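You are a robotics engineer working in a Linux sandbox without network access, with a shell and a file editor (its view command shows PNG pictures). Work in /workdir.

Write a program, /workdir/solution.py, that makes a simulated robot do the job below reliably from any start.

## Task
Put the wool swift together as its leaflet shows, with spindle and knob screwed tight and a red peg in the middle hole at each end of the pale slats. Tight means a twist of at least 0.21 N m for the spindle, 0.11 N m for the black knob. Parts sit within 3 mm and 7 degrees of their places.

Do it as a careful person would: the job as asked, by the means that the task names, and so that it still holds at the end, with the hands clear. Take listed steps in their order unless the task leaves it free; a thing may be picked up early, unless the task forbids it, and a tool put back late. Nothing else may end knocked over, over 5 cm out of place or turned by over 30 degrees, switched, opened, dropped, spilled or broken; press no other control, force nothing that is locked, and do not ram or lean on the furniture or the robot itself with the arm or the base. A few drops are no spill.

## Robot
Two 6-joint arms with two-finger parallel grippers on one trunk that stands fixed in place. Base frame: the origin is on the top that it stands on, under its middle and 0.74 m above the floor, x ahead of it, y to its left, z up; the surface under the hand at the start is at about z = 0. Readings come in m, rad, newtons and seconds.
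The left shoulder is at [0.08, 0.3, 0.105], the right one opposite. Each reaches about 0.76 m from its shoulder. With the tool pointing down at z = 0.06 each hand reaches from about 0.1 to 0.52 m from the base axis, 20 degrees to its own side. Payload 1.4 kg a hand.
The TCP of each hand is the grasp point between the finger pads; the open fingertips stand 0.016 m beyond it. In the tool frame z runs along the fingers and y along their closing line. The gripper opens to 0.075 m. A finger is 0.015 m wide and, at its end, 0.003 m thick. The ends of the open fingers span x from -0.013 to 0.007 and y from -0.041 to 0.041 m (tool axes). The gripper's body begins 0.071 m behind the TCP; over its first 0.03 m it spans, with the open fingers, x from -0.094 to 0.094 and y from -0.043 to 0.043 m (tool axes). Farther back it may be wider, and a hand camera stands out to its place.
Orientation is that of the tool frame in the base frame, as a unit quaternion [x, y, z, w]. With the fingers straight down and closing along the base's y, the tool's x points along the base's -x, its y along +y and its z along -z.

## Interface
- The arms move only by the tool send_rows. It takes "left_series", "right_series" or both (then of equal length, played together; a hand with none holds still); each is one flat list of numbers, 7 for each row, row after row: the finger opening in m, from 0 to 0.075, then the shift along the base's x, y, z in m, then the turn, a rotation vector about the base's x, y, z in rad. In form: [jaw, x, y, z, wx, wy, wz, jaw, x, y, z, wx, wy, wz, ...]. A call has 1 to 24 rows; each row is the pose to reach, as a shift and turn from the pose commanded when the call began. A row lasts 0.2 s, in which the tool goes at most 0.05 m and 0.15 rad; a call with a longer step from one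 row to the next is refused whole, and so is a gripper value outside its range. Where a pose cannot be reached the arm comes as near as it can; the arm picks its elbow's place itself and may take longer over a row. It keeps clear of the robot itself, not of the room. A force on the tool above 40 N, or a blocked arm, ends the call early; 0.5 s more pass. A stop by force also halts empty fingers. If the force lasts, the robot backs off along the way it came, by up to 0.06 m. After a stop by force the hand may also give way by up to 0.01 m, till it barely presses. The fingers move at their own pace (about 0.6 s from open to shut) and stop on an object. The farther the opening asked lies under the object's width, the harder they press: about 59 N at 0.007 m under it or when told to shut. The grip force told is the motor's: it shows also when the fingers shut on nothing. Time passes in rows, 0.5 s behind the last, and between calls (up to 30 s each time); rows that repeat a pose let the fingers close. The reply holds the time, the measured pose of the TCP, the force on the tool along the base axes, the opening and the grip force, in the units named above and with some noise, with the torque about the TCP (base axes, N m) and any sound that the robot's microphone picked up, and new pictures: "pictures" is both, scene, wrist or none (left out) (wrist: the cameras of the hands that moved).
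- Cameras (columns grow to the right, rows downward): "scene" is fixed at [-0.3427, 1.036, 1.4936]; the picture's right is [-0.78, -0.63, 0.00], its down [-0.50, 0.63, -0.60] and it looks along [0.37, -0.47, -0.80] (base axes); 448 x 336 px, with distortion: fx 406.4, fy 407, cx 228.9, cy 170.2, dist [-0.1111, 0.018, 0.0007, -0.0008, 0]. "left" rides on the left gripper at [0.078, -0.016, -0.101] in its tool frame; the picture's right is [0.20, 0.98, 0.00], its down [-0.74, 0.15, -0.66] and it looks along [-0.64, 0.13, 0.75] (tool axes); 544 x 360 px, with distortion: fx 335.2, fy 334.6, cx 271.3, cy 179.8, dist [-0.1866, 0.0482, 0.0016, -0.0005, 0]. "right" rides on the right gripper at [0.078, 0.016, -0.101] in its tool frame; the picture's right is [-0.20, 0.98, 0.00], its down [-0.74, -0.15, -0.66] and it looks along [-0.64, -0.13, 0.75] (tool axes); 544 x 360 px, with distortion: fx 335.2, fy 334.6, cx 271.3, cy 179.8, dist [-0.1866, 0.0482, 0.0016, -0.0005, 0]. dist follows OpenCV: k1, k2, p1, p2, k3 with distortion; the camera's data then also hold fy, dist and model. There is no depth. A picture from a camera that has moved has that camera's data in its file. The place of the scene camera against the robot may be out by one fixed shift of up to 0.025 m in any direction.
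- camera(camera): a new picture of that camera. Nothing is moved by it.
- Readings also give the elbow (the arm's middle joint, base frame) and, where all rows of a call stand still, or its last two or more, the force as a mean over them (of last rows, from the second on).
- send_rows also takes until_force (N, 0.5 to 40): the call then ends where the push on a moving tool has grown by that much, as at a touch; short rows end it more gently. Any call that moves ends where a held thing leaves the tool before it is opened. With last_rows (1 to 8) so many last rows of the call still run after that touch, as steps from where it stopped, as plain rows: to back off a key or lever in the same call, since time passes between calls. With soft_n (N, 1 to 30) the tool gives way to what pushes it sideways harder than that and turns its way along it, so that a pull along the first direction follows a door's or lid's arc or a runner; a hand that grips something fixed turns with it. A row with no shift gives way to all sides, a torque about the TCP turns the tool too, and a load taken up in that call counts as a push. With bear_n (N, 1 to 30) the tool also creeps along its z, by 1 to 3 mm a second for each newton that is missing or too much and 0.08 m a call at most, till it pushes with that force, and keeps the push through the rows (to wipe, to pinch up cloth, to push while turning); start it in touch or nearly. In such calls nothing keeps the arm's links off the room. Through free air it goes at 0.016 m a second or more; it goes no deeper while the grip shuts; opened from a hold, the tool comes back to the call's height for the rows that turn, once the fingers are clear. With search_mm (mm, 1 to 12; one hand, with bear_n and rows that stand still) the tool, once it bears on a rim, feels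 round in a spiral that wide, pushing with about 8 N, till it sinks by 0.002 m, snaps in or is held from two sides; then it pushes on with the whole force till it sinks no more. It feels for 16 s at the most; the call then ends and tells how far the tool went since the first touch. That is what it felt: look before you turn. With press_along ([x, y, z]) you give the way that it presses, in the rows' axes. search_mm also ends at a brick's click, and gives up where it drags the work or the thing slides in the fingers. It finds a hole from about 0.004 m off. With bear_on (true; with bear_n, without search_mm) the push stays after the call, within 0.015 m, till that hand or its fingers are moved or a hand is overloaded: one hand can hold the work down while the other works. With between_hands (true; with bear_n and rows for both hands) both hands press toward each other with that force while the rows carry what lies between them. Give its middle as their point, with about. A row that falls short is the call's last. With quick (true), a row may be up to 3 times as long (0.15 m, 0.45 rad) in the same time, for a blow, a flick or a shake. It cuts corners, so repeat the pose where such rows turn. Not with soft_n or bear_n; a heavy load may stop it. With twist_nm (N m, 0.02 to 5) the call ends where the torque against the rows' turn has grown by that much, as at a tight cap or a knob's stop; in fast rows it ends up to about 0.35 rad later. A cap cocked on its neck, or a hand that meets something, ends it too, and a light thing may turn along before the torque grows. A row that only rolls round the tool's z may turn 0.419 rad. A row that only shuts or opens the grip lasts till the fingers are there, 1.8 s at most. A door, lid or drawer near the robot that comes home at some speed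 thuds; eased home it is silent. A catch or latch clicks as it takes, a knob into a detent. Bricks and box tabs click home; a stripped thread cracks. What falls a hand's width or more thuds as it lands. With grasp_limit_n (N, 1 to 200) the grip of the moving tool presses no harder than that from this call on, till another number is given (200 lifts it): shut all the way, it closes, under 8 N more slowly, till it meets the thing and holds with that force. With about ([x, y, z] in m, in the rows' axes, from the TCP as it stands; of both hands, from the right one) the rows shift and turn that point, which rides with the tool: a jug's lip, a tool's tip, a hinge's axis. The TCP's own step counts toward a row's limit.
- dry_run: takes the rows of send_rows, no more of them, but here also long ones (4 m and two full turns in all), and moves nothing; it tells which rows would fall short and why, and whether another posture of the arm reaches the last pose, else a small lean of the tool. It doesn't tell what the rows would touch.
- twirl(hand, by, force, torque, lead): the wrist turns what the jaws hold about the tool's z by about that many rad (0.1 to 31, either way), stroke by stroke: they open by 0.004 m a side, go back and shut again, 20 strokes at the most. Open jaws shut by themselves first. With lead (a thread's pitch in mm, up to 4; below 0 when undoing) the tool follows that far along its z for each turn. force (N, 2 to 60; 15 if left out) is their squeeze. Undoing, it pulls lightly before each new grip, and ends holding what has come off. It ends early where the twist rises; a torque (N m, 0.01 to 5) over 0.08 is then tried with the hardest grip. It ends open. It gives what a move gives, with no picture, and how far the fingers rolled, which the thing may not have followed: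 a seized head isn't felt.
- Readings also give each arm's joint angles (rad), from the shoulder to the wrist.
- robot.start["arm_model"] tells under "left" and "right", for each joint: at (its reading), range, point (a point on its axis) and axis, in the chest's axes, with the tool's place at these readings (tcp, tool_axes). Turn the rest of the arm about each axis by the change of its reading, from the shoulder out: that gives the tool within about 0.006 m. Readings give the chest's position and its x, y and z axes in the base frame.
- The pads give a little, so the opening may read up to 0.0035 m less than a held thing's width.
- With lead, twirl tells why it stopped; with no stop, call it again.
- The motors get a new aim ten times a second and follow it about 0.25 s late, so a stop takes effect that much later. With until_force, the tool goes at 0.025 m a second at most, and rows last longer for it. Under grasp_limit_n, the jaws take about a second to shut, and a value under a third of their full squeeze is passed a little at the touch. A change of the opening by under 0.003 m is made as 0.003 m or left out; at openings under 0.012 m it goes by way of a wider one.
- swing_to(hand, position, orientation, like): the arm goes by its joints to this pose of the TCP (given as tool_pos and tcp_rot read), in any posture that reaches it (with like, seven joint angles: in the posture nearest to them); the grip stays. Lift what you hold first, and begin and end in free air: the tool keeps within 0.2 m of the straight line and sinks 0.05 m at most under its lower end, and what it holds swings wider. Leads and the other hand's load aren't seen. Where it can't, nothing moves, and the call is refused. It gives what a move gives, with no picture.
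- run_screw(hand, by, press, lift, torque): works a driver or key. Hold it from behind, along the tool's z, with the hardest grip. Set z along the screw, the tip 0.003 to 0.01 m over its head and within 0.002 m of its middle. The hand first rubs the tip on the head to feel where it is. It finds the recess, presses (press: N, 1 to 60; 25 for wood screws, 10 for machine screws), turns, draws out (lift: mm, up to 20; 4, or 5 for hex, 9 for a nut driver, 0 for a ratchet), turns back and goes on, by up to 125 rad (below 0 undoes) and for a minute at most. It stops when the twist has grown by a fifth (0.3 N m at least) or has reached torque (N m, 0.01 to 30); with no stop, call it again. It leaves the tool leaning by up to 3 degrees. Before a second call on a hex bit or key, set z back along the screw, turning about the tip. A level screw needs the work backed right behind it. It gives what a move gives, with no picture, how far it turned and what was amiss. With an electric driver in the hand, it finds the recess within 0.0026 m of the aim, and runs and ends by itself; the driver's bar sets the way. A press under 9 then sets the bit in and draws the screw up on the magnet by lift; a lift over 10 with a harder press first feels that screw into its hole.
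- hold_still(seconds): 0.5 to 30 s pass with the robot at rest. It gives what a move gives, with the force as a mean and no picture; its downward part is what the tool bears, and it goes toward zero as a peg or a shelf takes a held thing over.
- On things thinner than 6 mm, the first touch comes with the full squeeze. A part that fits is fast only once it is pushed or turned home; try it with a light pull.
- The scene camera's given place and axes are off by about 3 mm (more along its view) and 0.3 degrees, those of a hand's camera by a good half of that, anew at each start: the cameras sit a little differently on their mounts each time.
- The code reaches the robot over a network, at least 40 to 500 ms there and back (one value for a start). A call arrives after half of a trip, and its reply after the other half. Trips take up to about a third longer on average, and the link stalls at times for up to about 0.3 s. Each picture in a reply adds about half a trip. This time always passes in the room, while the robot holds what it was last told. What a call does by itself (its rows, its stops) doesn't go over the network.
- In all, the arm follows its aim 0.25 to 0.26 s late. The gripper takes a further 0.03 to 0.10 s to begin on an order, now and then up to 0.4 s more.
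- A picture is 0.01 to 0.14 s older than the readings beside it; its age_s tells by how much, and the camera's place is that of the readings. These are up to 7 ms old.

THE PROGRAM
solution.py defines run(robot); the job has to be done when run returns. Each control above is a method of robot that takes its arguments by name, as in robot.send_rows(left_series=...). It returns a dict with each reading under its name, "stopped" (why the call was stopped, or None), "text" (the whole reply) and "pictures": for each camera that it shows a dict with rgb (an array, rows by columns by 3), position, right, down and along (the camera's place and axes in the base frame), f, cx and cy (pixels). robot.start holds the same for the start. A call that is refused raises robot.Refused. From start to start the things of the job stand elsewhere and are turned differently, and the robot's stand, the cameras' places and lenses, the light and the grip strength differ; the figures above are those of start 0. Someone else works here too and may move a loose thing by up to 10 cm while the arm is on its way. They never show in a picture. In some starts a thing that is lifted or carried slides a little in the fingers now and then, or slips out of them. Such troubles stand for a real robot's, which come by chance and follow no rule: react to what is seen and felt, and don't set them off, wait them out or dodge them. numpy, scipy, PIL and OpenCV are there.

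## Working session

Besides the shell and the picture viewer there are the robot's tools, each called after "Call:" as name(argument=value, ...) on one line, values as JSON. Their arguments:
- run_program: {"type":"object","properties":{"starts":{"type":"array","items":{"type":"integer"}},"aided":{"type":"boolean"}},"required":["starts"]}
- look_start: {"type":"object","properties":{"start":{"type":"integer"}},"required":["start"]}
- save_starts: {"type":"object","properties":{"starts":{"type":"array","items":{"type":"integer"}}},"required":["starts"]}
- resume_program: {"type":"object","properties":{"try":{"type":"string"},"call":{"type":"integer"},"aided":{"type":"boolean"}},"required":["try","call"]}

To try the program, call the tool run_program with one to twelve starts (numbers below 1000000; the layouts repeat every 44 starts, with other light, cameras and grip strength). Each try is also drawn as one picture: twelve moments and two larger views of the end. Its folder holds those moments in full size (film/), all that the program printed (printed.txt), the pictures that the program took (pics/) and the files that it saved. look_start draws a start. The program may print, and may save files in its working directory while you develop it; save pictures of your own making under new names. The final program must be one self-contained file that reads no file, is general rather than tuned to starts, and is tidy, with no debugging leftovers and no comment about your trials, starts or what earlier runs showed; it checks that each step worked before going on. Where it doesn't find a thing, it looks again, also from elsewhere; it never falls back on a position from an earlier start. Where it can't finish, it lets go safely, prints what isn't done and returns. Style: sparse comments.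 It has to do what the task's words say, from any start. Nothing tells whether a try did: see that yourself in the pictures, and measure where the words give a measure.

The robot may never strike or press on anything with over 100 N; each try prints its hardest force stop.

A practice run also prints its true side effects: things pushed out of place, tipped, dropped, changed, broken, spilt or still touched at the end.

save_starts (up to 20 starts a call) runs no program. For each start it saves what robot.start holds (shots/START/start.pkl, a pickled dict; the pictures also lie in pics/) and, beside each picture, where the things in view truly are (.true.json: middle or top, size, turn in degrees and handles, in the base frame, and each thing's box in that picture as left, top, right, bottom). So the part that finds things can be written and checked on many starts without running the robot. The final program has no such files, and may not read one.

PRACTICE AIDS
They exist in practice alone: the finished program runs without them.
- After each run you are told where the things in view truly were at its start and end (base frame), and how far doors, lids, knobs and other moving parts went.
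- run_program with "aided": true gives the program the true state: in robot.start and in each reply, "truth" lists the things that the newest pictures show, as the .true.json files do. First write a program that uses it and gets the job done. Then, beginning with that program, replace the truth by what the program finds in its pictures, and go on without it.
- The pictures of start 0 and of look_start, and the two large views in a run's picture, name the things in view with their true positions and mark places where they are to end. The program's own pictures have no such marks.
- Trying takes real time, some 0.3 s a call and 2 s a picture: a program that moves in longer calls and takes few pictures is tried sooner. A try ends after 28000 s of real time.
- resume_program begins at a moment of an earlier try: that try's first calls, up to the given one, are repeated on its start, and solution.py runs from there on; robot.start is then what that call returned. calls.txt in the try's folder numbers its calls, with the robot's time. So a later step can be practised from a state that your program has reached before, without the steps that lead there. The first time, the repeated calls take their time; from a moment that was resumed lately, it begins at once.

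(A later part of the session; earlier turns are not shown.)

```bash
cd /workdir && cat src/07_plan.py src/07z_site.py
```

```text
# ---------------------------------------------------------------- planning

# Rows of balls across a finger: z, radius, the x of the rearmost, how many.
FINGER = [(14.4, 1.5, -4, 3), (8, 2, -10, 3), (0, 2.7, -17, 4), (-10, 3.8, -25, 5), (-22, 6.5, -34, 5),
          (-37, 9.5, -52, 5), (-57, 12, -84, 6)]
REACH = np.array([0.4, 0.4, 0.35, 0.25, 0.2, 0.17])


@functools.lru_cache
def hand_balls(side, gap):
    balls = [(x, s * (gap / MM / 2 + r), z, r + max(-z, 0) / 20) for s in (-1, 1)
             for z, r, back, n in FINGER for x in np.linspace(back, 6.5 - r, n)]
    balls += [(x, y, -80, 22) for x in (-77, -54, -31, -9) for y in (-30, 0, 30)]
    balls += [(-50, 0, -115, 42), (-44, 0, -165, 38), (80, -16 * side, -108, 23), (50, -12 * side, -114, 18),
              (18, -6 * side, -117, 20)]
    return np.array(balls) * MM


class Space:
    """The obstacles for one arm."""

    # The robot refuses to take its arms nearer to each other than about this.
    GUARD = 0.045

    def __init__(self, world, arm, but=(), extra=()):
        self.arm, self.clutter, other = arm, world.clutter, world.other(arm)
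        self.boxes = world.boxes(but) + STAND.placed(np.eye(4)) + list(extra)
        limbs = other.limbs() + [(HAND, raised(other.T, -0.04))] * bool(other.load)
        self.neighbour = [box for shape, T in limbs for box in shape.placed(T)]
        self.camera = HAND_CAMERA.placed(other.T)
        self.wall = world.leaflet.T[0, 3] + 0.195 if world.leaflet.known else 0.64

    def distance(self, P, boxes, radii=0.0, limit=0.07):
        d = self.wall - P[..., 0]
        if self.clutter is not None:
            cell = np.moveaxis((P - TABLE[0, 0] - Z * CELL) / (2 * CELL), -1, 0)
            d = np.minimum(d, ndimage.map_coordinates(self.clutter, cell, order=1, mode="nearest"))
        return np.minimum(d - radii, clearance(P, boxes, radii, limit))

    def room(self, q, balls, others=True, floor=0.0, limit=0.035):
        """The least distance to an obstacle in each posture, for the arm and the balls at its tool."""
        F = self.arm.stand @ frames(self.arm.side, q)

        def at(i, points):
            return points @ F[:, i, :3, :3].transpose(0, 2, 1) + F[:, i, None, :3, 3]

        hand = at(6, balls[:, :3])
        links = np.hstack([at(2, np.outer([0, -0.06, -0.12], Z)), at(3, np.outer(np.arange(5) * -0.05, X))])
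        P, radii = np.hstack([hand, links]), np.r_[balls[:, 3], np.full(8, 0.048)]
        d = np.minimum(self.distance(P, self.boxes + self.camera * others, radii, limit), P[..., 2] - floor - radii)
        if others:
            d = np.minimum(d, clearance(P, self.neighbour, radii + self.GUARD * (radii > 0.0105), limit))
        own = clearance((hand - F[:, 2, None, :3, 3]) @ F[:, 2, :3, :3], UPPER_ARM.placed(np.eye(4)), balls[:, 3], limit)
        return np.minimum(d.min(1), own.min(1))

    def detours(self, ends, balls, scatter, rng, n=300):
        """Postures round about the way between two; they keep a load level and mostly low."""
        arm, t = self.arm, np.clip(rng.uniform(-0.3, 1.3, (n, 1)), 0, 1)
        tools = arm.stand @ forward(arm.side, ends)
        via = ends[0] + t * (ends[1] - ends[0]) + rng.normal(0, scatter, (n, 6)) * rng.uniform(0, 1, (n, 1))
        if arm.load:
            T = arm.stand @ forward(arm.side, via)
            for tool, up in zip(T, unit((1 - t) * tools[0, 2, :3] + t * tools[1, 2, :3])):
                tool[:3, :3] = between(tool[:3, :3] @ up, Z) @ tool[:3, :3]
            T[:, 2, 3] = 0.024 + rng.exponential(0.25 * scatter, n) - (T[:, 2, :3] @ balls[:, :3].T - balls[:, 3]).min(1)
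            via = arm.solve(T)
        else:
            via += rng.uniform(0, 1, (n, 1)) * rng.uniform((0, -0.7, -0.4, 0, 0, 0), (0, 0, 0.2, 0.5, 0, 0), (n, 6))
        exits = [T for step in (0.02, 0.04, 0.07) for T in (raised(tools, step), tools @ pose(-Z * step))]
        via = np.vstack([arm.solve(np.vstack(exits)), via])
        return via[arm.leeway(via) > 0.05]

    def route(self, goal, balls, rng):
        """Postures that lead to the goal in straight joint moves, as wide of things as its ends allow."""
        arm = self.arm
        ends = np.array([arm.posture, goal])
        tight = self.room(ends, balls) - 0.002

        def free(q):
            away = norm((q[:, None] - ends) * REACH, axis=2)
            return self.room(q, balls) >= np.minimum((tight + 0.25 * np.maximum(away - 0.01, 0)).min(1), margin)

        @functools.cache
        def joined(a, b):
            q = np.linspace(a, b, 3 + int(norm(np.subtract(a, b) * REACH) / 0.008))
            return free(q[2::5]).all() and free(q).all()

        def height(q):
            T = arm.stand @ forward(arm.side, q) @ arm.load.local
            return (T[..., 2, :3] @ arm.load.shape.balls[:, :3].T + T[..., 2, 3:]).max(-1)

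        for margin, scatter in ((0.02, 0.15), (0.02, 0.35), (0.013, 0.3), (0.006, 0.5)):
            joined.cache_clear()
            if not arm.load and joined(*map(tuple, ends)):
                return list(ends)
            via = self.detours(ends, balls, scatter, rng)
            nodes = np.vstack([ends, via[free(via)][:70]])
            costs = norm((nodes[:, None] - nodes) * REACH, axis=2)
            if arm.load:
                tops = height(nodes)
                costs *= 0.3 + (tops[:, None] + tops + 4 * height((nodes[:, None] + nodes) / 2)) / 0.3
            costs += 0.05
            for _ in range(300):
                lengths, onward = dijkstra(costs, indices=1, return_predecessors=True)
                if np.isinf(lengths[0]):
                    break
                path = [0]
                while path[-1] != 1:
                    path.append(onward[path[-1]])
                for a, b in zip(path, path[1:]):
                    if not joined(tuple(nodes[a]), tuple(nodes[b])):
                        costs[a, b] = costs[b, a] = np.inf
                        break
                else:
                    return list(nodes[path])
        raise Blocked("there is no free way for the %s arm" % arm.name)


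def vantages(world, arm, point, distance, but=()):
    """Postures from which the hand camera has a free view of a point, each with its cost and line of sight."""
    grid = np.array(list(itertools.product(np.arange(24) * np.pi / 12, (0.2, 0.45, 0.7, 0.9, 1.1),
                                           distance * np.array([1, 1.15, 1.3, 1.5, 1.8]))))
    tools = np.array([pose(R=downward(yaw, lean - 0.45)) for yaw, lean, _ in grid])
    sights = tools[:, :3, :3] @ arm.camera.local[:3, :3] @ unit(np.array([0, -0.25, 1]))
    eyes = point - sights * grid[:, 2:]
    tools[:, :3, 3] = eyes - tools[:, :3, :3] @ arm.camera.local[:3, 3]
    q = arm.solve(tools)
    ok = np.flatnonzero(arm.leeway(q) > 0.1)
    ok = ok[Space(world, arm, [arm.load]).room(q[ok], hand_balls(arm.side, 0.075)) > 0.03] if len(ok) else ok
    solids = np.vstack([world.other(arm).solids()] + [body.shape.solids @ inv(body.T)
                                                      for body in world.bodies() if body not in but])
    around = point + np.vstack([AROUND[::2] * 0.012, (0, 0, 0), Z * 0.015])
    costs = [grid[i, 2] / distance + 3 * hidden(solids @ pose(eyes[i]), around - eyes[i], 0.002).mean()
             + 0.3 * abs(grid[i, 1] - 0.8) + 0.3 * norm((q[i] - arm.posture) * REACH) for i in ok]
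    return [(costs[k], q[ok[k]], sights[ok[k]]) for k in np.argsort(costs)]


Grasp = namedtuple("Grasp", "tool width cost")
Hold = namedtuple("Hold", "cost arm grasp pick place gap parting")


@functools.cache
def grasps(shape):
    """Tool poses in a part's axes, with the width between the fingers and a cost."""
    def at(x, z, pitch, depth, width, cost, roll=0):
        R = turn(X * roll * DEG) @ downward(0, pitch)
        return Grasp(pose((x * MM, 0, z * MM), R) @ pose(-Z * depth * MM), width * MM, cost)

    if shape is DISC:
        return [at(0, z, pitch, 12, 40, 2 * abs(pitch - 0.1)) for pitch, z in
                ((0, 5.8), (0.2, 6.3), (0.4, 6.8), (0.6, 7), (0.8, 7), (1, 7), (-0.25, 6.8), (1.3, 4.5), (-1.2, 4.5))]
    if shape is KNOB:
        return [at(0, 19, pitch, 8, 32, 2 * min(abs(pitch), 1))
                for pitch in (0, 0.2, 0.4, 0.6, 0.8, -0.3, -0.8, 1.57, -1.57, 2.3, -2.3, 3.14)]
    if shape is SPINDLE:
        return [at(0, z, pitch, depth, width, cost + 0.5 * abs(pitch - 0.3))
                for z, depth, width, cost in ((28, 6, 32, 0), (58, 8, 10, 1))
                for pitch in (-3, -2.5, -2, -1.57, -1.2, -1, -0.85, -0.7, -0.5, 0, 0.3, 0.5, 0.7, 0.85, 1, 1.2, 1.57, 2)]
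    if shape is PEG:
        # The head is thicker than the shank, so it has to stay outside the fingers.
        return ([at(0, z, pitch, 2, 16, abs(z - 55) / 40 + abs(pitch + 0.6))
                 for z in (42, 55, 68) for pitch in (-0.4, -0.55, -0.7, -0.9, -1.15)]
                + [at(0, z, pitch, 10, 16, 1.5 + abs(abs(pitch) - 0.8)) for z, pitch in
                   ((60, -0.8), (60, -1.1), (60, -1.57), (35, -1.57), (80, -1.57), (45, 1.05), (60, 1.25), (70, 1.57))])
    return ([at(x, 9, pitch, 9.5 + 5 * abs(pitch), 34, cost + 1.5 * abs(pitch - 0.1))
             for x, cost in ((33, 0), (55, 0.6), (80, 2), (0, 0.5), (-45, 1.5)) for pitch in (0, 0.2, 0.4, 0.6, -0.25)]
            + [at(x, 9, pitch, depth, width, abs(x) / 40 + 2 * pitch, roll) for x in (33, -33, 70) for pitch in (0, 0.4)
               for roll, depth, width in ((90, 19, 18), (-90, 19, 18), (180, 17, 34))])


def spins(shape, T):
    """The poses that a part cannot be told from T in; a lying one keeps a level y among them."""
    if not len(shape.flanks):
        return np.array([T, T @ flat(0, 0, np.pi)])
    return np.array([T @ flat(0, 0, np.arctan2(T[2, 1], T[2, 0]) + a) for a in np.arange(24) * np.pi / 12])


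BACK, LIFT, HOVER = 0.04, 0.03, 0.015


def rate(space, body, T, lift):
    """For each grasp of a part at the pose T: the cost, tool pose and jaw opening of the best way to take it."""
    arm, options = space.arm, grasps(body.shape)
    tools = spins(body.shape, T)[None] @ np.array([grasp.tool for grasp in options])[:, None]
    q = arm.solve(np.array([tools, tools @ pose(-Z * BACK / 2), tools @ pose(-Z * BACK),
                            raised(tools, lift / 2), raised(tools, lift)]))
    leeways = arm.leeway(q).min(0)
    strain = 3 * ramp(leeways, 0.3, 0.05) + 0.15 * q[0, ..., 5] ** 2 + 0.8 * q[0, ..., 4] ** 2
    strain += 12 * np.maximum(norm(tools[..., :2, 3] - foot(arm.side)[:2], axis=-1) - 0.45, 0)
    strain[(leeways < 0.05) | (abs(tools[..., 2, 1]) > 0.95) | (tools[..., 2, 2] > 0.1)] = np.inf
    costs, gaps, each = np.full(leeways.shape, np.inf), np.zeros(leeways.shape), np.arange(len(options))
    ranks, widths = strain.argsort(1).argsort(1), np.array([grasp.width for grasp in options])
    near = copy.copy(space)
    near.boxes = space.boxes + body.shape.placed(T)
    for (first, last), width, (spare, cost) in itertools.product(
            ((0, 1), (1, 5), (5, 24)), set(widths), ((0.02, 0), (0.011, 0.8), (0.006, 2))):
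        i, j = np.nonzero((ranks >= first) & (ranks < last) & (widths == width)[:, None]
                          & (costs.min(1)[:, None] > strain + cost + 0.5))
        balls = hand_balls(arm.side, width + spare)
        high = (balls[:, :3] @ tools[i, j, 2, :3].T + tools[i, j, 2, 3] - balls[:, 3:]).min(0) > 0.0005
        i, j = i[high], j[high]
        if len(i):
            room = np.vstack([near.room(q[:3, i, j].reshape(-1, 6), balls, False, -0.004, 0.006).reshape(3, -1),
                              space.room(q[3:, i, j].reshape(-1, 6), balls, False, -0.004, 0.006).reshape(2, -1)]).min(0)
            total = np.where(room > 0.0012, strain[i, j] + cost + 4 * ramp(room, 0.005, 0), np.inf)
            gaps[i, j] = np.where(total < costs[i, j], width + spare, gaps[i, j])
            costs[i, j] = np.minimum(total, costs[i, j])
    best = costs.argmin(1)
    return costs[each, best], tools[each, best], gaps[each, best]


def ratings(world, body, T, lift=LIFT, gone=(), ghost=()):
    """Both arms' ratings of a part's grasps at T, with some bodies gone and some boxes added."""
    return [rate(Space(world, arm, [body, *gone], ghost), body, T, lift) for arm in world.arms]


def holds(world, body, picks, places):
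    """The ways for either arm to take a part from one rated pose to another, the best first."""
    found = [Hold(pick[0][i] + place[0][i] + grasp.cost, arm, grasp, pick[1][i], place[1][i], pick[2][i], place[2][i])
             for arm, pick, place in zip(world.arms, picks, places) for i, grasp in enumerate(grasps(body.shape))]
    return sorted((hold for hold in found if np.isfinite(hold.cost)), key=lambda hold: hold.cost)


def cheapest(found):
    return found[0].cost if found else np.inf


def stroke(space, grip):
    """The widest clockwise sweep of headings, up to half a turn, in which a hand can grip a point from above."""
    arm = space.arm
    yaws = np.arctan2(*(grip - foot(arm.side))[1::-1]) + np.linspace(1.85, -1.85, 38)
    tools = np.array([pose(grip, downward(yaw)) for yaw in yaws])
    q = arm.solve(tools)
    ok = (arm.leeway(q) > 0.09) & (arm.leeway(arm.solve(raised(tools, 0.006))) > 0.06)
    if ok.any():
        ok[ok] = space.room(q[ok], hand_balls(arm.side, 0.056), False) > 0.003
    runs = [yaws[part] for part, in ndimage.find_objects(ndimage.label(ok)[0])]
    run = max(runs, key=len, default=yaws[:1])
    spare = max(len(run) - 32, 0) // 2
    return run[spare], run[spare:spare + 32][-1]
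# ---------------------------------------------------------------- where the swift is built

# A part's place on its anchor; the height above it where the two meet; how closely to aim there,
# in mm and degrees of heading; and its play once it is in.
Seat = namedtuple("Seat", "anchor local depth aim play")
# The height above its seat where a screwed part first rests, where to grip it, and the torque to read.
Thread = namedtuple("Thread", "length grip torque")
THREADS = {SPINDLE: Thread(0.005, 0.041, 0.48), KNOB: Thread(0.009, 0.027, 0.3)}
LEAD = 0.00125 / (2 * np.pi)
BEARING = 15
RELAY = 5
TRIES = 8


def leaflet_order(world):
    """The parts that go onto the base slat, each with its seat."""
    def seat(anchor, x, z, yaw, depth, aim, play):
        return Seat(anchor, flat(x * MM, 0, yaw * DEG, z * MM), depth * MM, aim,
                    np.r_[0.35 * MM, 0.35 * MM, 0.25 * MM, np.array(play) * DEG])

    holes = [seat(slat, x, 2, 0, 16, (0.6, 8), (1, 1, 0)) for slat in (world.lower, world.upper) for x in (122, -122)]
    return {world.cross: seat(world.base, 0, 0, 90, 9, (0.4, 0.6), (0.1, 0.1, 0.9)),
            world.spindle: seat(world.base, 0, 3, 0, 15, (0.6, 8), (0.3, 0.3, 0)),
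            world.discs[0]: seat(world.spindle, 0, 41, 0, 47, (0.7, 8), (0.3, 0.3, 0)),
            world.lower: seat(world.spindle, 0, 50, 45, 38, (0.7, 2), (0.7, 0.7, 4)),
            world.upper: seat(world.lower, 0, 0, 90, 29, (0.7, 1), (0.4, 0.4, 0.9)),
            world.discs[1]: seat(world.spindle, 0, 68, 0, 20, (0.7, 8), (0.7, 0.7, 0)),
            world.knob: seat(world.spindle, 0, 78, 0, 10, (0.6, 8), (0.3, 0.3, 0)),
            **dict(zip(world.pegs, holes))}


def laid_out(world, site):
    """The poses of all parts of a swift whose base slat lies at the site."""
    poses = {world.base: site}
    for body, seat in leaflet_order(world).items():
        poses[body] = poses[seat.anchor] @ seat.local
    return poses


def distance_map(space, boxes, z):
    """A function from places to how far the nearest obstacle is at some height."""
    distances = space.distance(TABLE[::2, ::2] + Z * z, boxes)
    return lambda P: ndimage.map_coordinates(distances, np.moveaxis((P - TABLE[0, 0])[..., :2] / (2 * CELL), -1, 0),
                                             order=1, mode="nearest")


def spokes(sites, yaw, length):
    """Points along a slat, for many sites given as x, y and heading."""
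    along = np.c_[np.cos(sites[:, 2] + yaw), np.sin(sites[:, 2] + yaw), np.zeros(len(sites))]
    return (sites * (1, 1, 0))[:, None] + np.linspace(-1, 1, 17)[:, None] * (length / 2 - 0.01) * along[:, None]


def in_the_way(world, sites, margin=0.042):
    """For each small part on the table, whether it lies too near a swift at each of the sites."""
    dark = np.hstack([spokes(sites, yaw, 0.28) for yaw in (0, np.pi / 2)])
    both = np.hstack([dark] + [spokes(sites, yaw * np.pi / 4, 0.34) for yaw in (1, 3)])
    small = {world.spindle: dark, world.discs[0]: dark, world.discs[1]: both, world.knob: both}
    return {body: clearance(points * (1, 1, 0) + Z * 0.008, body.shape.placed(body.T), 0, 0.05).min(1) < margin
            for body, points in small.items() if body.known and body.parent is None}


def rough_costs(world, sites):
    """A first rating of many sites, by the room round them and their distance from the arms."""
    crowded = in_the_way(world, sites)
    costs = RELAY * sum(crowded.values(), np.zeros(len(sites)))
    for gone, z, yaws, length in (([], 0.009, [0], 0.28), ([world.cross], 0.009, [2], 0.28),
                                  ([world.cross, world.lower, world.upper], 0.062, [1, 3], 0.34)):
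        space = Space(world, world.arms[0], [world.base, *crowded, *gone])
        distance = distance_map(space, space.boxes, z)
        room = np.min([distance(spokes(sites, yaw * np.pi / 4, length)).min(1) for yaw in yaws], 0) - 0.02
        costs += np.where(room < 0.006, np.inf, 4 * ramp(room, 0.035, 0.006) ** 2)
    near, far = np.sort([norm(sites[:, :2] - foot(side)[:2], axis=1) for side in SIDES.values()], 0)
    return costs + 40 * np.maximum(abs(near - 0.265) - 0.04, 0) + 10 * np.maximum(far - 0.38, 0)


def appraise(world, site, limit):
    """What it costs to build the swift at a site, step by step; it gives up beyond the limit."""
    poses, order, gone, ghost, total = laid_out(world, site), leaflet_order(world), [], [], 0
    for body, T in poses.items():
        if body in order or norm(T - body.T) > 0.001:
            places = ratings(world, body, T, HOVER + (order[body].depth if body in order else LIFT), gone, ghost)
            cost = 2 * RELAY + min(rating[0].min() for rating in places)
            if body is world.pegs[0]:
                peg_picks = [ratings(world, peg, peg.T, LIFT, gone, ghost) for peg in world.pegs if peg.known]
            if body.shape is PEG:
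                cost = min([cost] + [cheapest(holds(world, body, picks, places)) for picks in peg_picks])
            elif body.known:
                cost = min(cost, cheapest(holds(world, body, ratings(world, body, body.T, LIFT, gone, ghost), places)))
            total += min(cost, 50)
        ghost, gone = ghost + body.shape.placed(T), gone + [body] * (body.shape is not PEG)
        if body.shape in THREADS:
            thread = THREADS[body.shape]
            sweeps = [stroke(Space(world, arm, gone, ghost), T[:3, 3] + Z * (thread.grip + thread.length))
                      for arm in world.arms]
            total += 12 / (max(first - last for first, last in sweeps) + 0.2) - 3.6
        if total > limit:
            break
    return total


def choose_site(world):
    """The best place for the base slat; the discs are put in the order that suits it."""
    grid = itertools.product(np.arange(0.16, 0.42, 0.0125), np.arange(-0.4, 0.5, 0.0125), np.arange(24) * np.pi / 24)
    sites = np.vstack([(*world.base.T[:2, 3], heading(world.base.T)), list(grid)])
    costs = []
    for _ in world.discs:
        costs.append(rough_costs(world, sites))
        world.discs.reverse()
    discs, swapped, costs = world.discs, np.argmin(costs, 0), np.min(costs, 0)
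    best, left = (np.inf, world.base.T, discs), costs.copy()
    for _ in range(24):
        i = np.argmin(left)
        if left[i] + 8 >= best[0]:
            break
        world.discs = discs[::-1] if swapped[i] else discs
        cost = costs[i] + appraise(world, flat(*sites[i]), best[0] - costs[i])
        world.trace.append((sites[i], costs[i], cost))
        best = min(best, (cost, flat(*sites[i]), world.discs), key=lambda entry: entry[0])
        apart = norm(sites[:, :2] - sites[i, :2], axis=1) / 0.05 + abs(wrap(sites[:, 2] - sites[i, 2], np.pi)) / 0.6
        left += 6 * ramp(apart, 1.5, 0.5)
    world.discs = best[2]
    return best[1]


def stopover(world, body, site, holder=None):
    """A free place on the table from which a part can go on to its seat: the cost, and the way there."""
    poses, order = laid_out(world, site), leaflet_order(world)
    parts = [part for part in poses if part.shape is not PEG or part is body]
    earlier = [part for part in parts[:parts.index(body)] if not part.seat]
    ghost = [box for part in earlier for box in part.shape.placed(poses[part])]
    if holder:
        usable = np.array([np.allclose(grasp.tool, holder.hold.grasp.tool) for grasp in grasps(body.shape)])
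        picks = [(np.where(usable & (arm is holder), 0, np.inf), usable, usable) for arm in world.arms]
    else:
        picks = ratings(world, body, body.T, clearing(body, order.get(body)))
    places = ratings(world, body, poses[body], HOVER + (order[body].depth if body in order else LIFT), earlier, ghost)
    space = Space(world, world.arms[0], [body], [box for part in parts for box in part.shape.placed(poses[part])])
    maps, options = [distance_map(space, space.boxes, z) for z in (0.008, 0.06)], []
    for rest in body.shape.rests:
        upright = len(body.shape.flanks) and abs(rest[2, 2]) > 0.9
        spots = np.array(list(itertools.product(np.arange(0.1, 0.5, 0.02), np.arange(-0.56, 0.6, 0.02),
                                                np.arange(1 if upright else 12) * np.pi / 6)))
        balls = body.shape.balls[::max(len(body.shape.balls) // 10, 1)]
        P = np.array([apply(flat(*spot) @ rest, balls[:, :3]) for spot in spots])
        room = (np.min([distance(P) for distance in maps], 0) - balls[:, 3]).min(1)
        costs = np.where(room < 0.014, np.inf, 3 * ramp(room, 0.045, 0.014))
        for rating in (picks, places):
            costs += np.min([min(cost.min(), 9) + 25 * np.maximum(
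                abs(norm(spots[:, :2] - foot(arm.side)[:2], axis=1) - 0.31) - 0.09, 0)
                for arm, (cost, _, _) in zip(world.arms, rating)], 0)
        for i in np.argsort(costs + world.rng.uniform(0, 1.5, len(spots)))[:15 if upright else 60]:
            if np.isfinite(costs[i]):
                T = flat(*spots[i]) @ rest
                onward = cheapest(holds(world, body, ratings(world, body, T, LIFT, earlier, ghost), places))
                onward = min(onward, 30 + 10 * (1 - rest[2, 2])) + costs[i] / 2
                options += [(hold.cost + onward, hold) for hold in holds(world, body, picks, ratings(world, body, T))[:1]]
    return min(options, key=lambda option: option[0], default=(np.inf, None))


def clearing(body, seat):
    """How far a part has to be lifted to come free."""
    if seat is None or body.parent is not seat.anchor:
        return LIFT
    return seat.depth + HOVER - (body.local - seat.local)[2, 3]
```

```bash
cd /workdir && cat src/08_motion.py src/10_task.py
```

```text
# ---------------------------------------------------------------- moving

class Driver:
    """Sends the arms along paths of true postures, leading each joint by what its friction holds back."""

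    SAG = np.array([0, 6, 2, 0, 0, 0]) * MM
    DRAG = np.array([7, 14, 13, 12, 11, 11]) * MM
    STIFFNESS = np.array([80, 80, 80, 10, 10, 10])

    def __init__(self, robot, world):
        self.robot, self.world = robot, world
        for arm in world.arms:
            arm.jaw, arm.drag = 0.075, self.DRAG.copy()
            arm.doubt = np.tile(np.diag([0.0, 0.003 ** 2]), (6, 1, 1))
            self.relax(arm)

    def call(self, name, **options):
        try:
            reply = getattr(self.robot, name)(**options)
        except self.robot.Refused as refusal:
            raise Trouble("the robot refused a move: %s" % refusal) from None
        self.world.read(reply)
        return reply

    def look(self, arm):
        picture = self.robot.camera(camera=arm.name)["pictures"][arm.name]
        return self.world.develop(arm, picture)

    def aims(self, arm, postures, push=0.0):
        """The commands that take the joints through some postures, and how far each ran since it turned."""
        aims, run, last = [], np.zeros(6), arm.q
        for posture, push in zip(postures, np.broadcast_to(push, len(postures))):
            step = posture - arm.bend(posture - arm.posture + arm.q) - last
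            step *= abs(step) > 0.001
            run, last = step + run * (run * step >= 0), last + step
            bearing = push and push * jacobian(arm.side, last, forward(arm.side, last)[:3, 3])[2] / self.STIFFNESS
            aims.append(np.clip(last - self.SAG + arm.drag * np.sign(run) - bearing, LOW + 0.03, HIGH - 0.03))
        return aims, run

    def send(self, aims, **options):
        """Plays rows of commanded postures, for one arm or both; returns the reply and whether all ran."""
        paths = np.array([[arm.aim, *rows] for arm, rows in aims.items()]).transpose(1, 0, 2)
        rows, pace = [], 0.3 if options.get("quick") else 0.8
        for a, b in zip(paths, paths[1:]):
            n = int(max(self.strides(arm.side, *ends) for arm, *ends in zip(aims, a, b)) * pace) + 1
            rows += list(np.linspace(a, b, n + 1)[1:])
        for first in range(0, len(rows), 24):
            series = {}
            for arm, path in zip(aims, np.array(rows[first:first + 24]).transpose(1, 0, 2)):
                start, arm.aim = forward(arm.side, arm.aim), path[-1]
                series[arm.name + "_series"] = [
                    float(v) for T in forward(arm.side, path)
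                    for v in (arm.jaw, *(T - start)[:3, 3], *rotvec(T[:3, :3] @ start[:3, :3].T))]
            reply = self.call("send_rows", **series, **options)
            if reply["stopped"] or "out of reach" in reply["text"]:
                for arm in aims:
                    self.relax(arm)
                return reply, False
        return reply, True

    @staticmethod
    def strides(side, a, b):
        """How many rows a straight joint move takes at a brisk pace."""
        T = forward(side, np.linspace(a, b, 9))
        turns = norm(rotvec(T[1:, :3, :3] @ T[:-1, :3, :3].transpose(0, 2, 1)), axis=1)
        return 8 * max(norm(np.diff(T[:, :3, 3], axis=0), axis=1).max() / 0.038, turns.max() / 0.115)

    def relax(self, arm):
        """Takes the command to be where the arm rests, when it is not known."""
        arm.aim = arm.q - self.SAG
        arm.doubt[:, 0, 0] += 0.015 ** 2

    def follow(self, paths, touching=False, push=0.0, **options):
        """Moves along rows of postures; in the air it learns from where the joints come to rest."""
        plans = {arm: self.aims(arm, path, push) for arm, path in paths.items()}
        before = {arm: arm.q for arm in paths}
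        reply, done = self.send({arm: aims + aims[-1:] for arm, (aims, _) in plans.items()}, **options)
        if not done:
            raise Stopped(reply["stopped"] or "a pose was out of reach")
        for arm, (aims, run) in plans.items():
            way = np.sign(run) * (abs(run) > 0.009)
            arm.miss, arm.way = arm.q - (aims[-1] + self.SAG - arm.drag * way), way
            if not touching:
                gone = min(norm(arm.q - before[arm]), 1)
                P = arm.doubt + np.diag([0.0007 ** 2 + 0.012 ** 2 * gone, 0.003 ** 2 * gone])
                H = np.c_[abs(way), -way]
                PH = np.einsum("nij,nj->ni", P, H)
                K = PH / ((PH * H).sum(1) + 0.0025 ** 2 + (0.004 * gone) ** 2)[:, None]
                arm.doubt = P - K[:, :, None] * PH[:, None]
                arm.aim = arm.aim + K[:, 0] * arm.miss
                arm.drag = np.clip(arm.drag + K[:, 1] * arm.miss, 0.003, 0.03)
        return reply

    def paced(self, sides, corners, speed=1.0):
        """Rows along straight joint moves, easing in and out of each, for one or more arms at once."""
        rows = []
        for a, b in zip(corners, corners[1:]):
            n = int(max(map(self.strides, sides, a, b)) / speed) + 2
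            pace = np.minimum(np.minimum(np.arange(n) + 1, n - np.arange(n)) / 2, 1)
            rows += [np.add(a, t * np.subtract(b, a)) for t in np.cumsum(pace) / pace.sum()]
        return np.array(rows).transpose(1, 0, 2)

    def swing(self, goals):
        arms = list(goals)
        rows = self.paced([arm.side for arm in arms], [[arm.posture for arm in arms], list(goals.values())])
        self.follow(dict(zip(arms, rows)))

    def balls(self, arm):
        balls = hand_balls(arm.side, arm.gap if arm.load else max(arm.gap, arm.jaw))
        if arm.load:
            held = arm.load.shape.balls
            balls = np.vstack([balls, np.c_[apply(arm.load.local, held[:, :3]), held[:, 3]]])
        return balls

    def posture(self, arm, T):
        q = arm.solve(T)
        if np.min(arm.leeway(q)) < 0:
            raise Trouble("the %s hand cannot reach that far" % arm.name)
        return q

    def travel(self, arm, goal):
        """Goes round the obstacles to a posture."""
        corners = Space(self.world, arm, [arm.load]).route(goal, self.balls(arm), self.world.rng)
        self.follow({arm: self.paced([arm.side], [[q] for q in corners], 0.8 if arm.load else 1)[0]})

    def straight(self, arm, T, step):
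        shift, spin = (T - arm.T)[:3, 3], rotvec(T[:3, :3] @ arm.T[:3, :3].T)
        n = int(max(norm(shift) / step, norm(spin) / step / 4)) + 1
        return self.posture(arm, np.array([pose(arm.T[:3, 3] + shift * t, turn(spin * t) @ arm.T[:3, :3])
                                           for t in np.r_[np.arange(1, n), n - 0.25, n] / n]))

    def line(self, arm, T, step=0.012, **options):
        return self.follow({arm: self.straight(arm, T, step)}, **options)

    def jaws(self, arm, opening, **options):
        arm.jaw = float(np.clip(opening, 0, 0.075))
        self.send({arm: [arm.aim]}, **options)
# ---------------------------------------------------------------- the job

def seated(body, seat):
    """Whether a part lies in its seat, as far as the cameras have seen."""
    if not body.known or body.missed or body.parent is not seat.anchor:
        return False
    offset = inv(seat.local) @ body.local
    return norm(offset[:3, 3]) < 0.0025 and offset[2, 2] > np.cos(5 * DEG)


class Builder(Fitter):
    """Follows the leaflet, trying each step anew from whatever state a mishap has left."""

    def __init__(self, robot):
        super().__init__(robot)
        self.site, self.tried = None, []

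    def persist(self, step, *arguments):
        for attempt in range(TRIES):
            try:
                if attempt:
                    self.recover(attempt % 2 == 0)
                return step(*arguments)
            except Trouble as trouble:
                last = trouble
                self.note("TROUBLE", trouble)
                print("Trying again: %s." % trouble)
        raise last

    def recover(self, afresh):
        """Frees the hands; a part that is still held is put down if the step is to start afresh."""
        self.driver.call("hold_still", seconds=0.5)
        self.world.jostle()
        for arm in self.world.arms:
            if arm.load and not self.gripping(arm):
                arm.load.attach(None)
                arm.load.known, arm.load = False, None
            if not arm.load and not arm.jaw:
                self.driver.jaws(arm, arm.gap + 0.02)
            self.withdraw(arm)
        for arm in self.world.arms:
            if arm.load and afresh:
                self.set_aside(arm)

    def set_aside(self, arm):
        """Puts the held part down on a free place."""
        body = arm.load
        self.park(self.world.other(arm))
        _, hold = stopover(self.world, body, self.site, arm)
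        if hold is None:
            raise Trouble("there is no place to put the %s down" % body.name)
        arm.hold = arm.hold._replace(place=hold.place, parting=hold.parting)
        self.put(arm, hold.place @ inv(hold.grasp.tool))

    def move(self, body, hold, seat):
        self.pick(body, hold, clearing(body, seat))
        self.put(hold.arm, hold.place @ inv(hold.grasp.tool))

    def fetch(self, body, seat, target, drop):
        """Gets a part into a hand that can take it to the target, by way of other places if need be."""
        world = self.world
        for _ in range(4):
            if isinstance(body.parent, Arm):
                return body.parent
            picks, places = ratings(world, body, body.T, clearing(body, seat)), ratings(world, body, target, drop)
            ways = [hold._replace(cost=hold.cost + sum(
                1.5 for arm, tool in self.tried if arm is hold.arm and np.allclose(tool, hold.grasp.tool)))
                for hold in holds(world, body, picks, places)]
            ways.sort(key=lambda hold: hold.cost)
            cost, detour = stopover(world, body, self.site) if cheapest(ways) > RELAY else (np.inf, None)
            self.note("fetch", body.name, cheapest(ways), cost)
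            if cost + 2 < cheapest(ways):
                self.move(body, detour, seat)
            elif ways:
                self.note("hold", ways[0].arm.name, ways[0].grasp.tool[:3, 3] * 1000, np.arctan2(ways[0].grasp.tool[0, 2], -ways[0].grasp.tool[2, 2]), ways[0].gap)
                self.tried.append((ways[0].arm, ways[0].grasp.tool))
                self.pick(body, ways[0], clearing(body, seat))
            else:
                break
        raise Trouble("the %s cannot be taken to its place" % body.name)

    def clear_site(self, margin):
        """Moves small parts out of the way of the swift."""
        world = self.world
        for body, crowded in in_the_way(world, np.array([(*self.site[:2, 3], heading(self.site))]), margin).items():
            if crowded[0] and not any(arm.load for arm in world.arms):
                if body.missed:
                    self.locate(body, None)
                hold = stopover(world, body, self.site)[1]
                if hold:
                    self.move(body, hold, None)

    def lay_base(self):
        world, base = self.world, self.world.base
        for arm in world.arms:
            if arm.load:
                self.set_aside(arm)
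        if not base.known or base.missed:
            self.locate(base, None)
        self.site = choose_site(world)
        self.note("site", self.site[:2, 3] * 1000, heading(self.site) / DEG)
        self.clear_site(0.042)
        if norm(self.site - base.T) > 0.05:
            self.put(self.fetch(base, None, self.site, LIFT), self.site)
        if base.missed:
            raise Trouble("the base slat is not where it was put")

    def install(self, body, seat):
        """Takes a part from wherever it is into its seat, and checks that it stays there."""
        world, thread = self.world, THREADS.get(body.shape)
        if world.base.missed:
            self.regain_base()
        if not isinstance(body.parent, Arm) and (not body.known or body.missed):
            self.locate(body, seat)
        self.site = world.base.T
        offset = (body.local - seat.local)[:3, 3]
        started = thread and body.parent is seat.anchor and norm(offset[:2]) < 0.002 and offset[2] < seat.depth
        if not started and not seated(body, seat):
            self.clear_site(0.028)
            arm = self.fetch(body, seat, seat.anchor.T @ seat.local, seat.depth + HOVER)
            anchor = seat.anchor.T
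            turned = seat._replace(local=inv(anchor) @ self.carry(arm, anchor @ seat.local, seat.depth + HOVER))
            self.mate(arm, turned, thread.length if thread else 0)
            if thread and arm.T[2, 2] < -0.85:
                self.park(world.other(arm))
                self.start_thread(arm, pose(apply(seat.anchor.T, seat.local[:3, 3])))
            self.let_go(arm)
            body.attach(seat.anchor)
            body.loosen(np.r_[spread(0.6, 1)[:2], 1.2 * MM, DEG, DEG, DEG])
            world.jostle()
            self.confirm(body, self.back_off(arm))
        if thread:
            self.screw(body, seat)
            self.confirm(body, {})
        self.note("placed", body.name, (body.local - seat.local)[:3, 3] * 1000, np.arccos(min(body.local[2, 2], 1)) / DEG, heading(body.local) / DEG)
        if not seated(body, seat):
            raise Trouble("the %s does not sit right" % body.name)
        if len(body.shape.flanks):
            body.reset(seat.anchor, seat.local, seat.play)
        body.seat = seat._replace(local=min(spins(body.shape, seat.local), key=lambda T: norm(T - body.local)))

    def confirm(self, body, seen):
        """Looks from other sides till a part has been seen where it should be."""
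        sights = []
        for _ in range(3):
            if body in seen:
                return
            sight, seen = self.inspect(apply(body.T, body.shape.balls[:, :3].mean(0)), 0.24, [body], sights)
            sights += [sight] * (sight is not None)
        if body not in seen:
            body.missed = True
            raise Trouble("the %s is not to be seen in its place" % body.name)

    def regain_base(self):
        sights = []
        for _ in range(3):
            if self.world.base.missed:
                sight, _ = self.inspect(self.world.base.T[:3, 3], 0.36, self.world.bodies(), sights)
                sights += [sight] * (sight is not None)

    def next_peg(self):
        """The hole that is hardest to reach, and the best peg for it."""
        world = self.world
        holes = [seat for seat in list(leaflet_order(world).values())[-4:] if not any(
            peg.seat and norm((peg.T - seat.anchor.T @ seat.local)[:3, 3]) < 0.01 for peg in world.pegs)]
        loose = [peg for peg in world.pegs if not peg.seat]
        picks = {peg: ratings(world, peg, peg.T) for peg in loose}
        options = []
        for seat in holes:
            places = ratings(world, loose[0], seat.anchor.T @ seat.local, seat.depth + HOVER)
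            costs = [min(cheapest(holds(world, peg, picks[peg], places)), 50) + 5 * peg.T[0, 3] for peg in loose]
            options.append((min(costs) + 10 * (seat.anchor.T @ seat.local)[0, 3], loose[np.argmin(costs)], seat))
        return max(options, key=lambda option: option[0])[1:]

    def square_up(self):
        """Swings the pale slats, by a peg, to lie midway between the dark ones."""
        world = self.world
        for _ in range(3):
            self.confirm(world.lower, {})
            error = wrap(heading(world.lower.local) - np.pi / 4, np.pi / 2)
            self.note("square", error / DEG)
            if abs(error) < 3 * DEG:
                return
            axis = world.spindle.T
            swing = axis @ flat(0, 0, -error) @ inv(axis)
            ways = [(hold, peg) for peg in world.pegs for hold in holds(
                world, peg, ratings(world, peg, peg.T, 0), ratings(world, peg, swing @ peg.T, 0))[:1]]
            if not ways:
                break
            hold, peg = min(ways, key=lambda way: way[0].cost)
            self.grip(peg, hold)
            shift = (swing @ peg.T - peg.T)[:3, 3]
            self.driver.line(hold.arm, pose(shift) @ hold.arm.T, 0.004, touching=True)
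            world.lower.local = world.lower.local @ flat(0, 0, -error)
            self.let_go(hold.arm)
            world.jostle()
            self.back_off(hold.arm)
        raise Trouble("the pale slats do not lie midway between the dark ones")

    def done(self, what):
        self.tried = []
        print("Done: %s." % what)

    def build(self):
        world = self.world
        if world.heights is None:
            self.survey()
            self.done("survey")
        if self.site is None:
            self.persist(self.lay_base)
            self.done("base slat")
        for index in range(7):
            if not world.discs[0].known and world.discs[1].known:
                world.discs.reverse()
            body, seat = list(leaflet_order(world).items())[index]
            if not body.seat:
                self.persist(self.install, body, seat)
                self.done(body.name)
        while not all(peg.seat for peg in world.pegs):
            self.persist(self.install, *self.next_peg())
            self.done("peg")
        self.persist(self.square_up)
        for arm in world.arms:
            self.park(arm)


def run(robot):
    Builder(robot).build()
```

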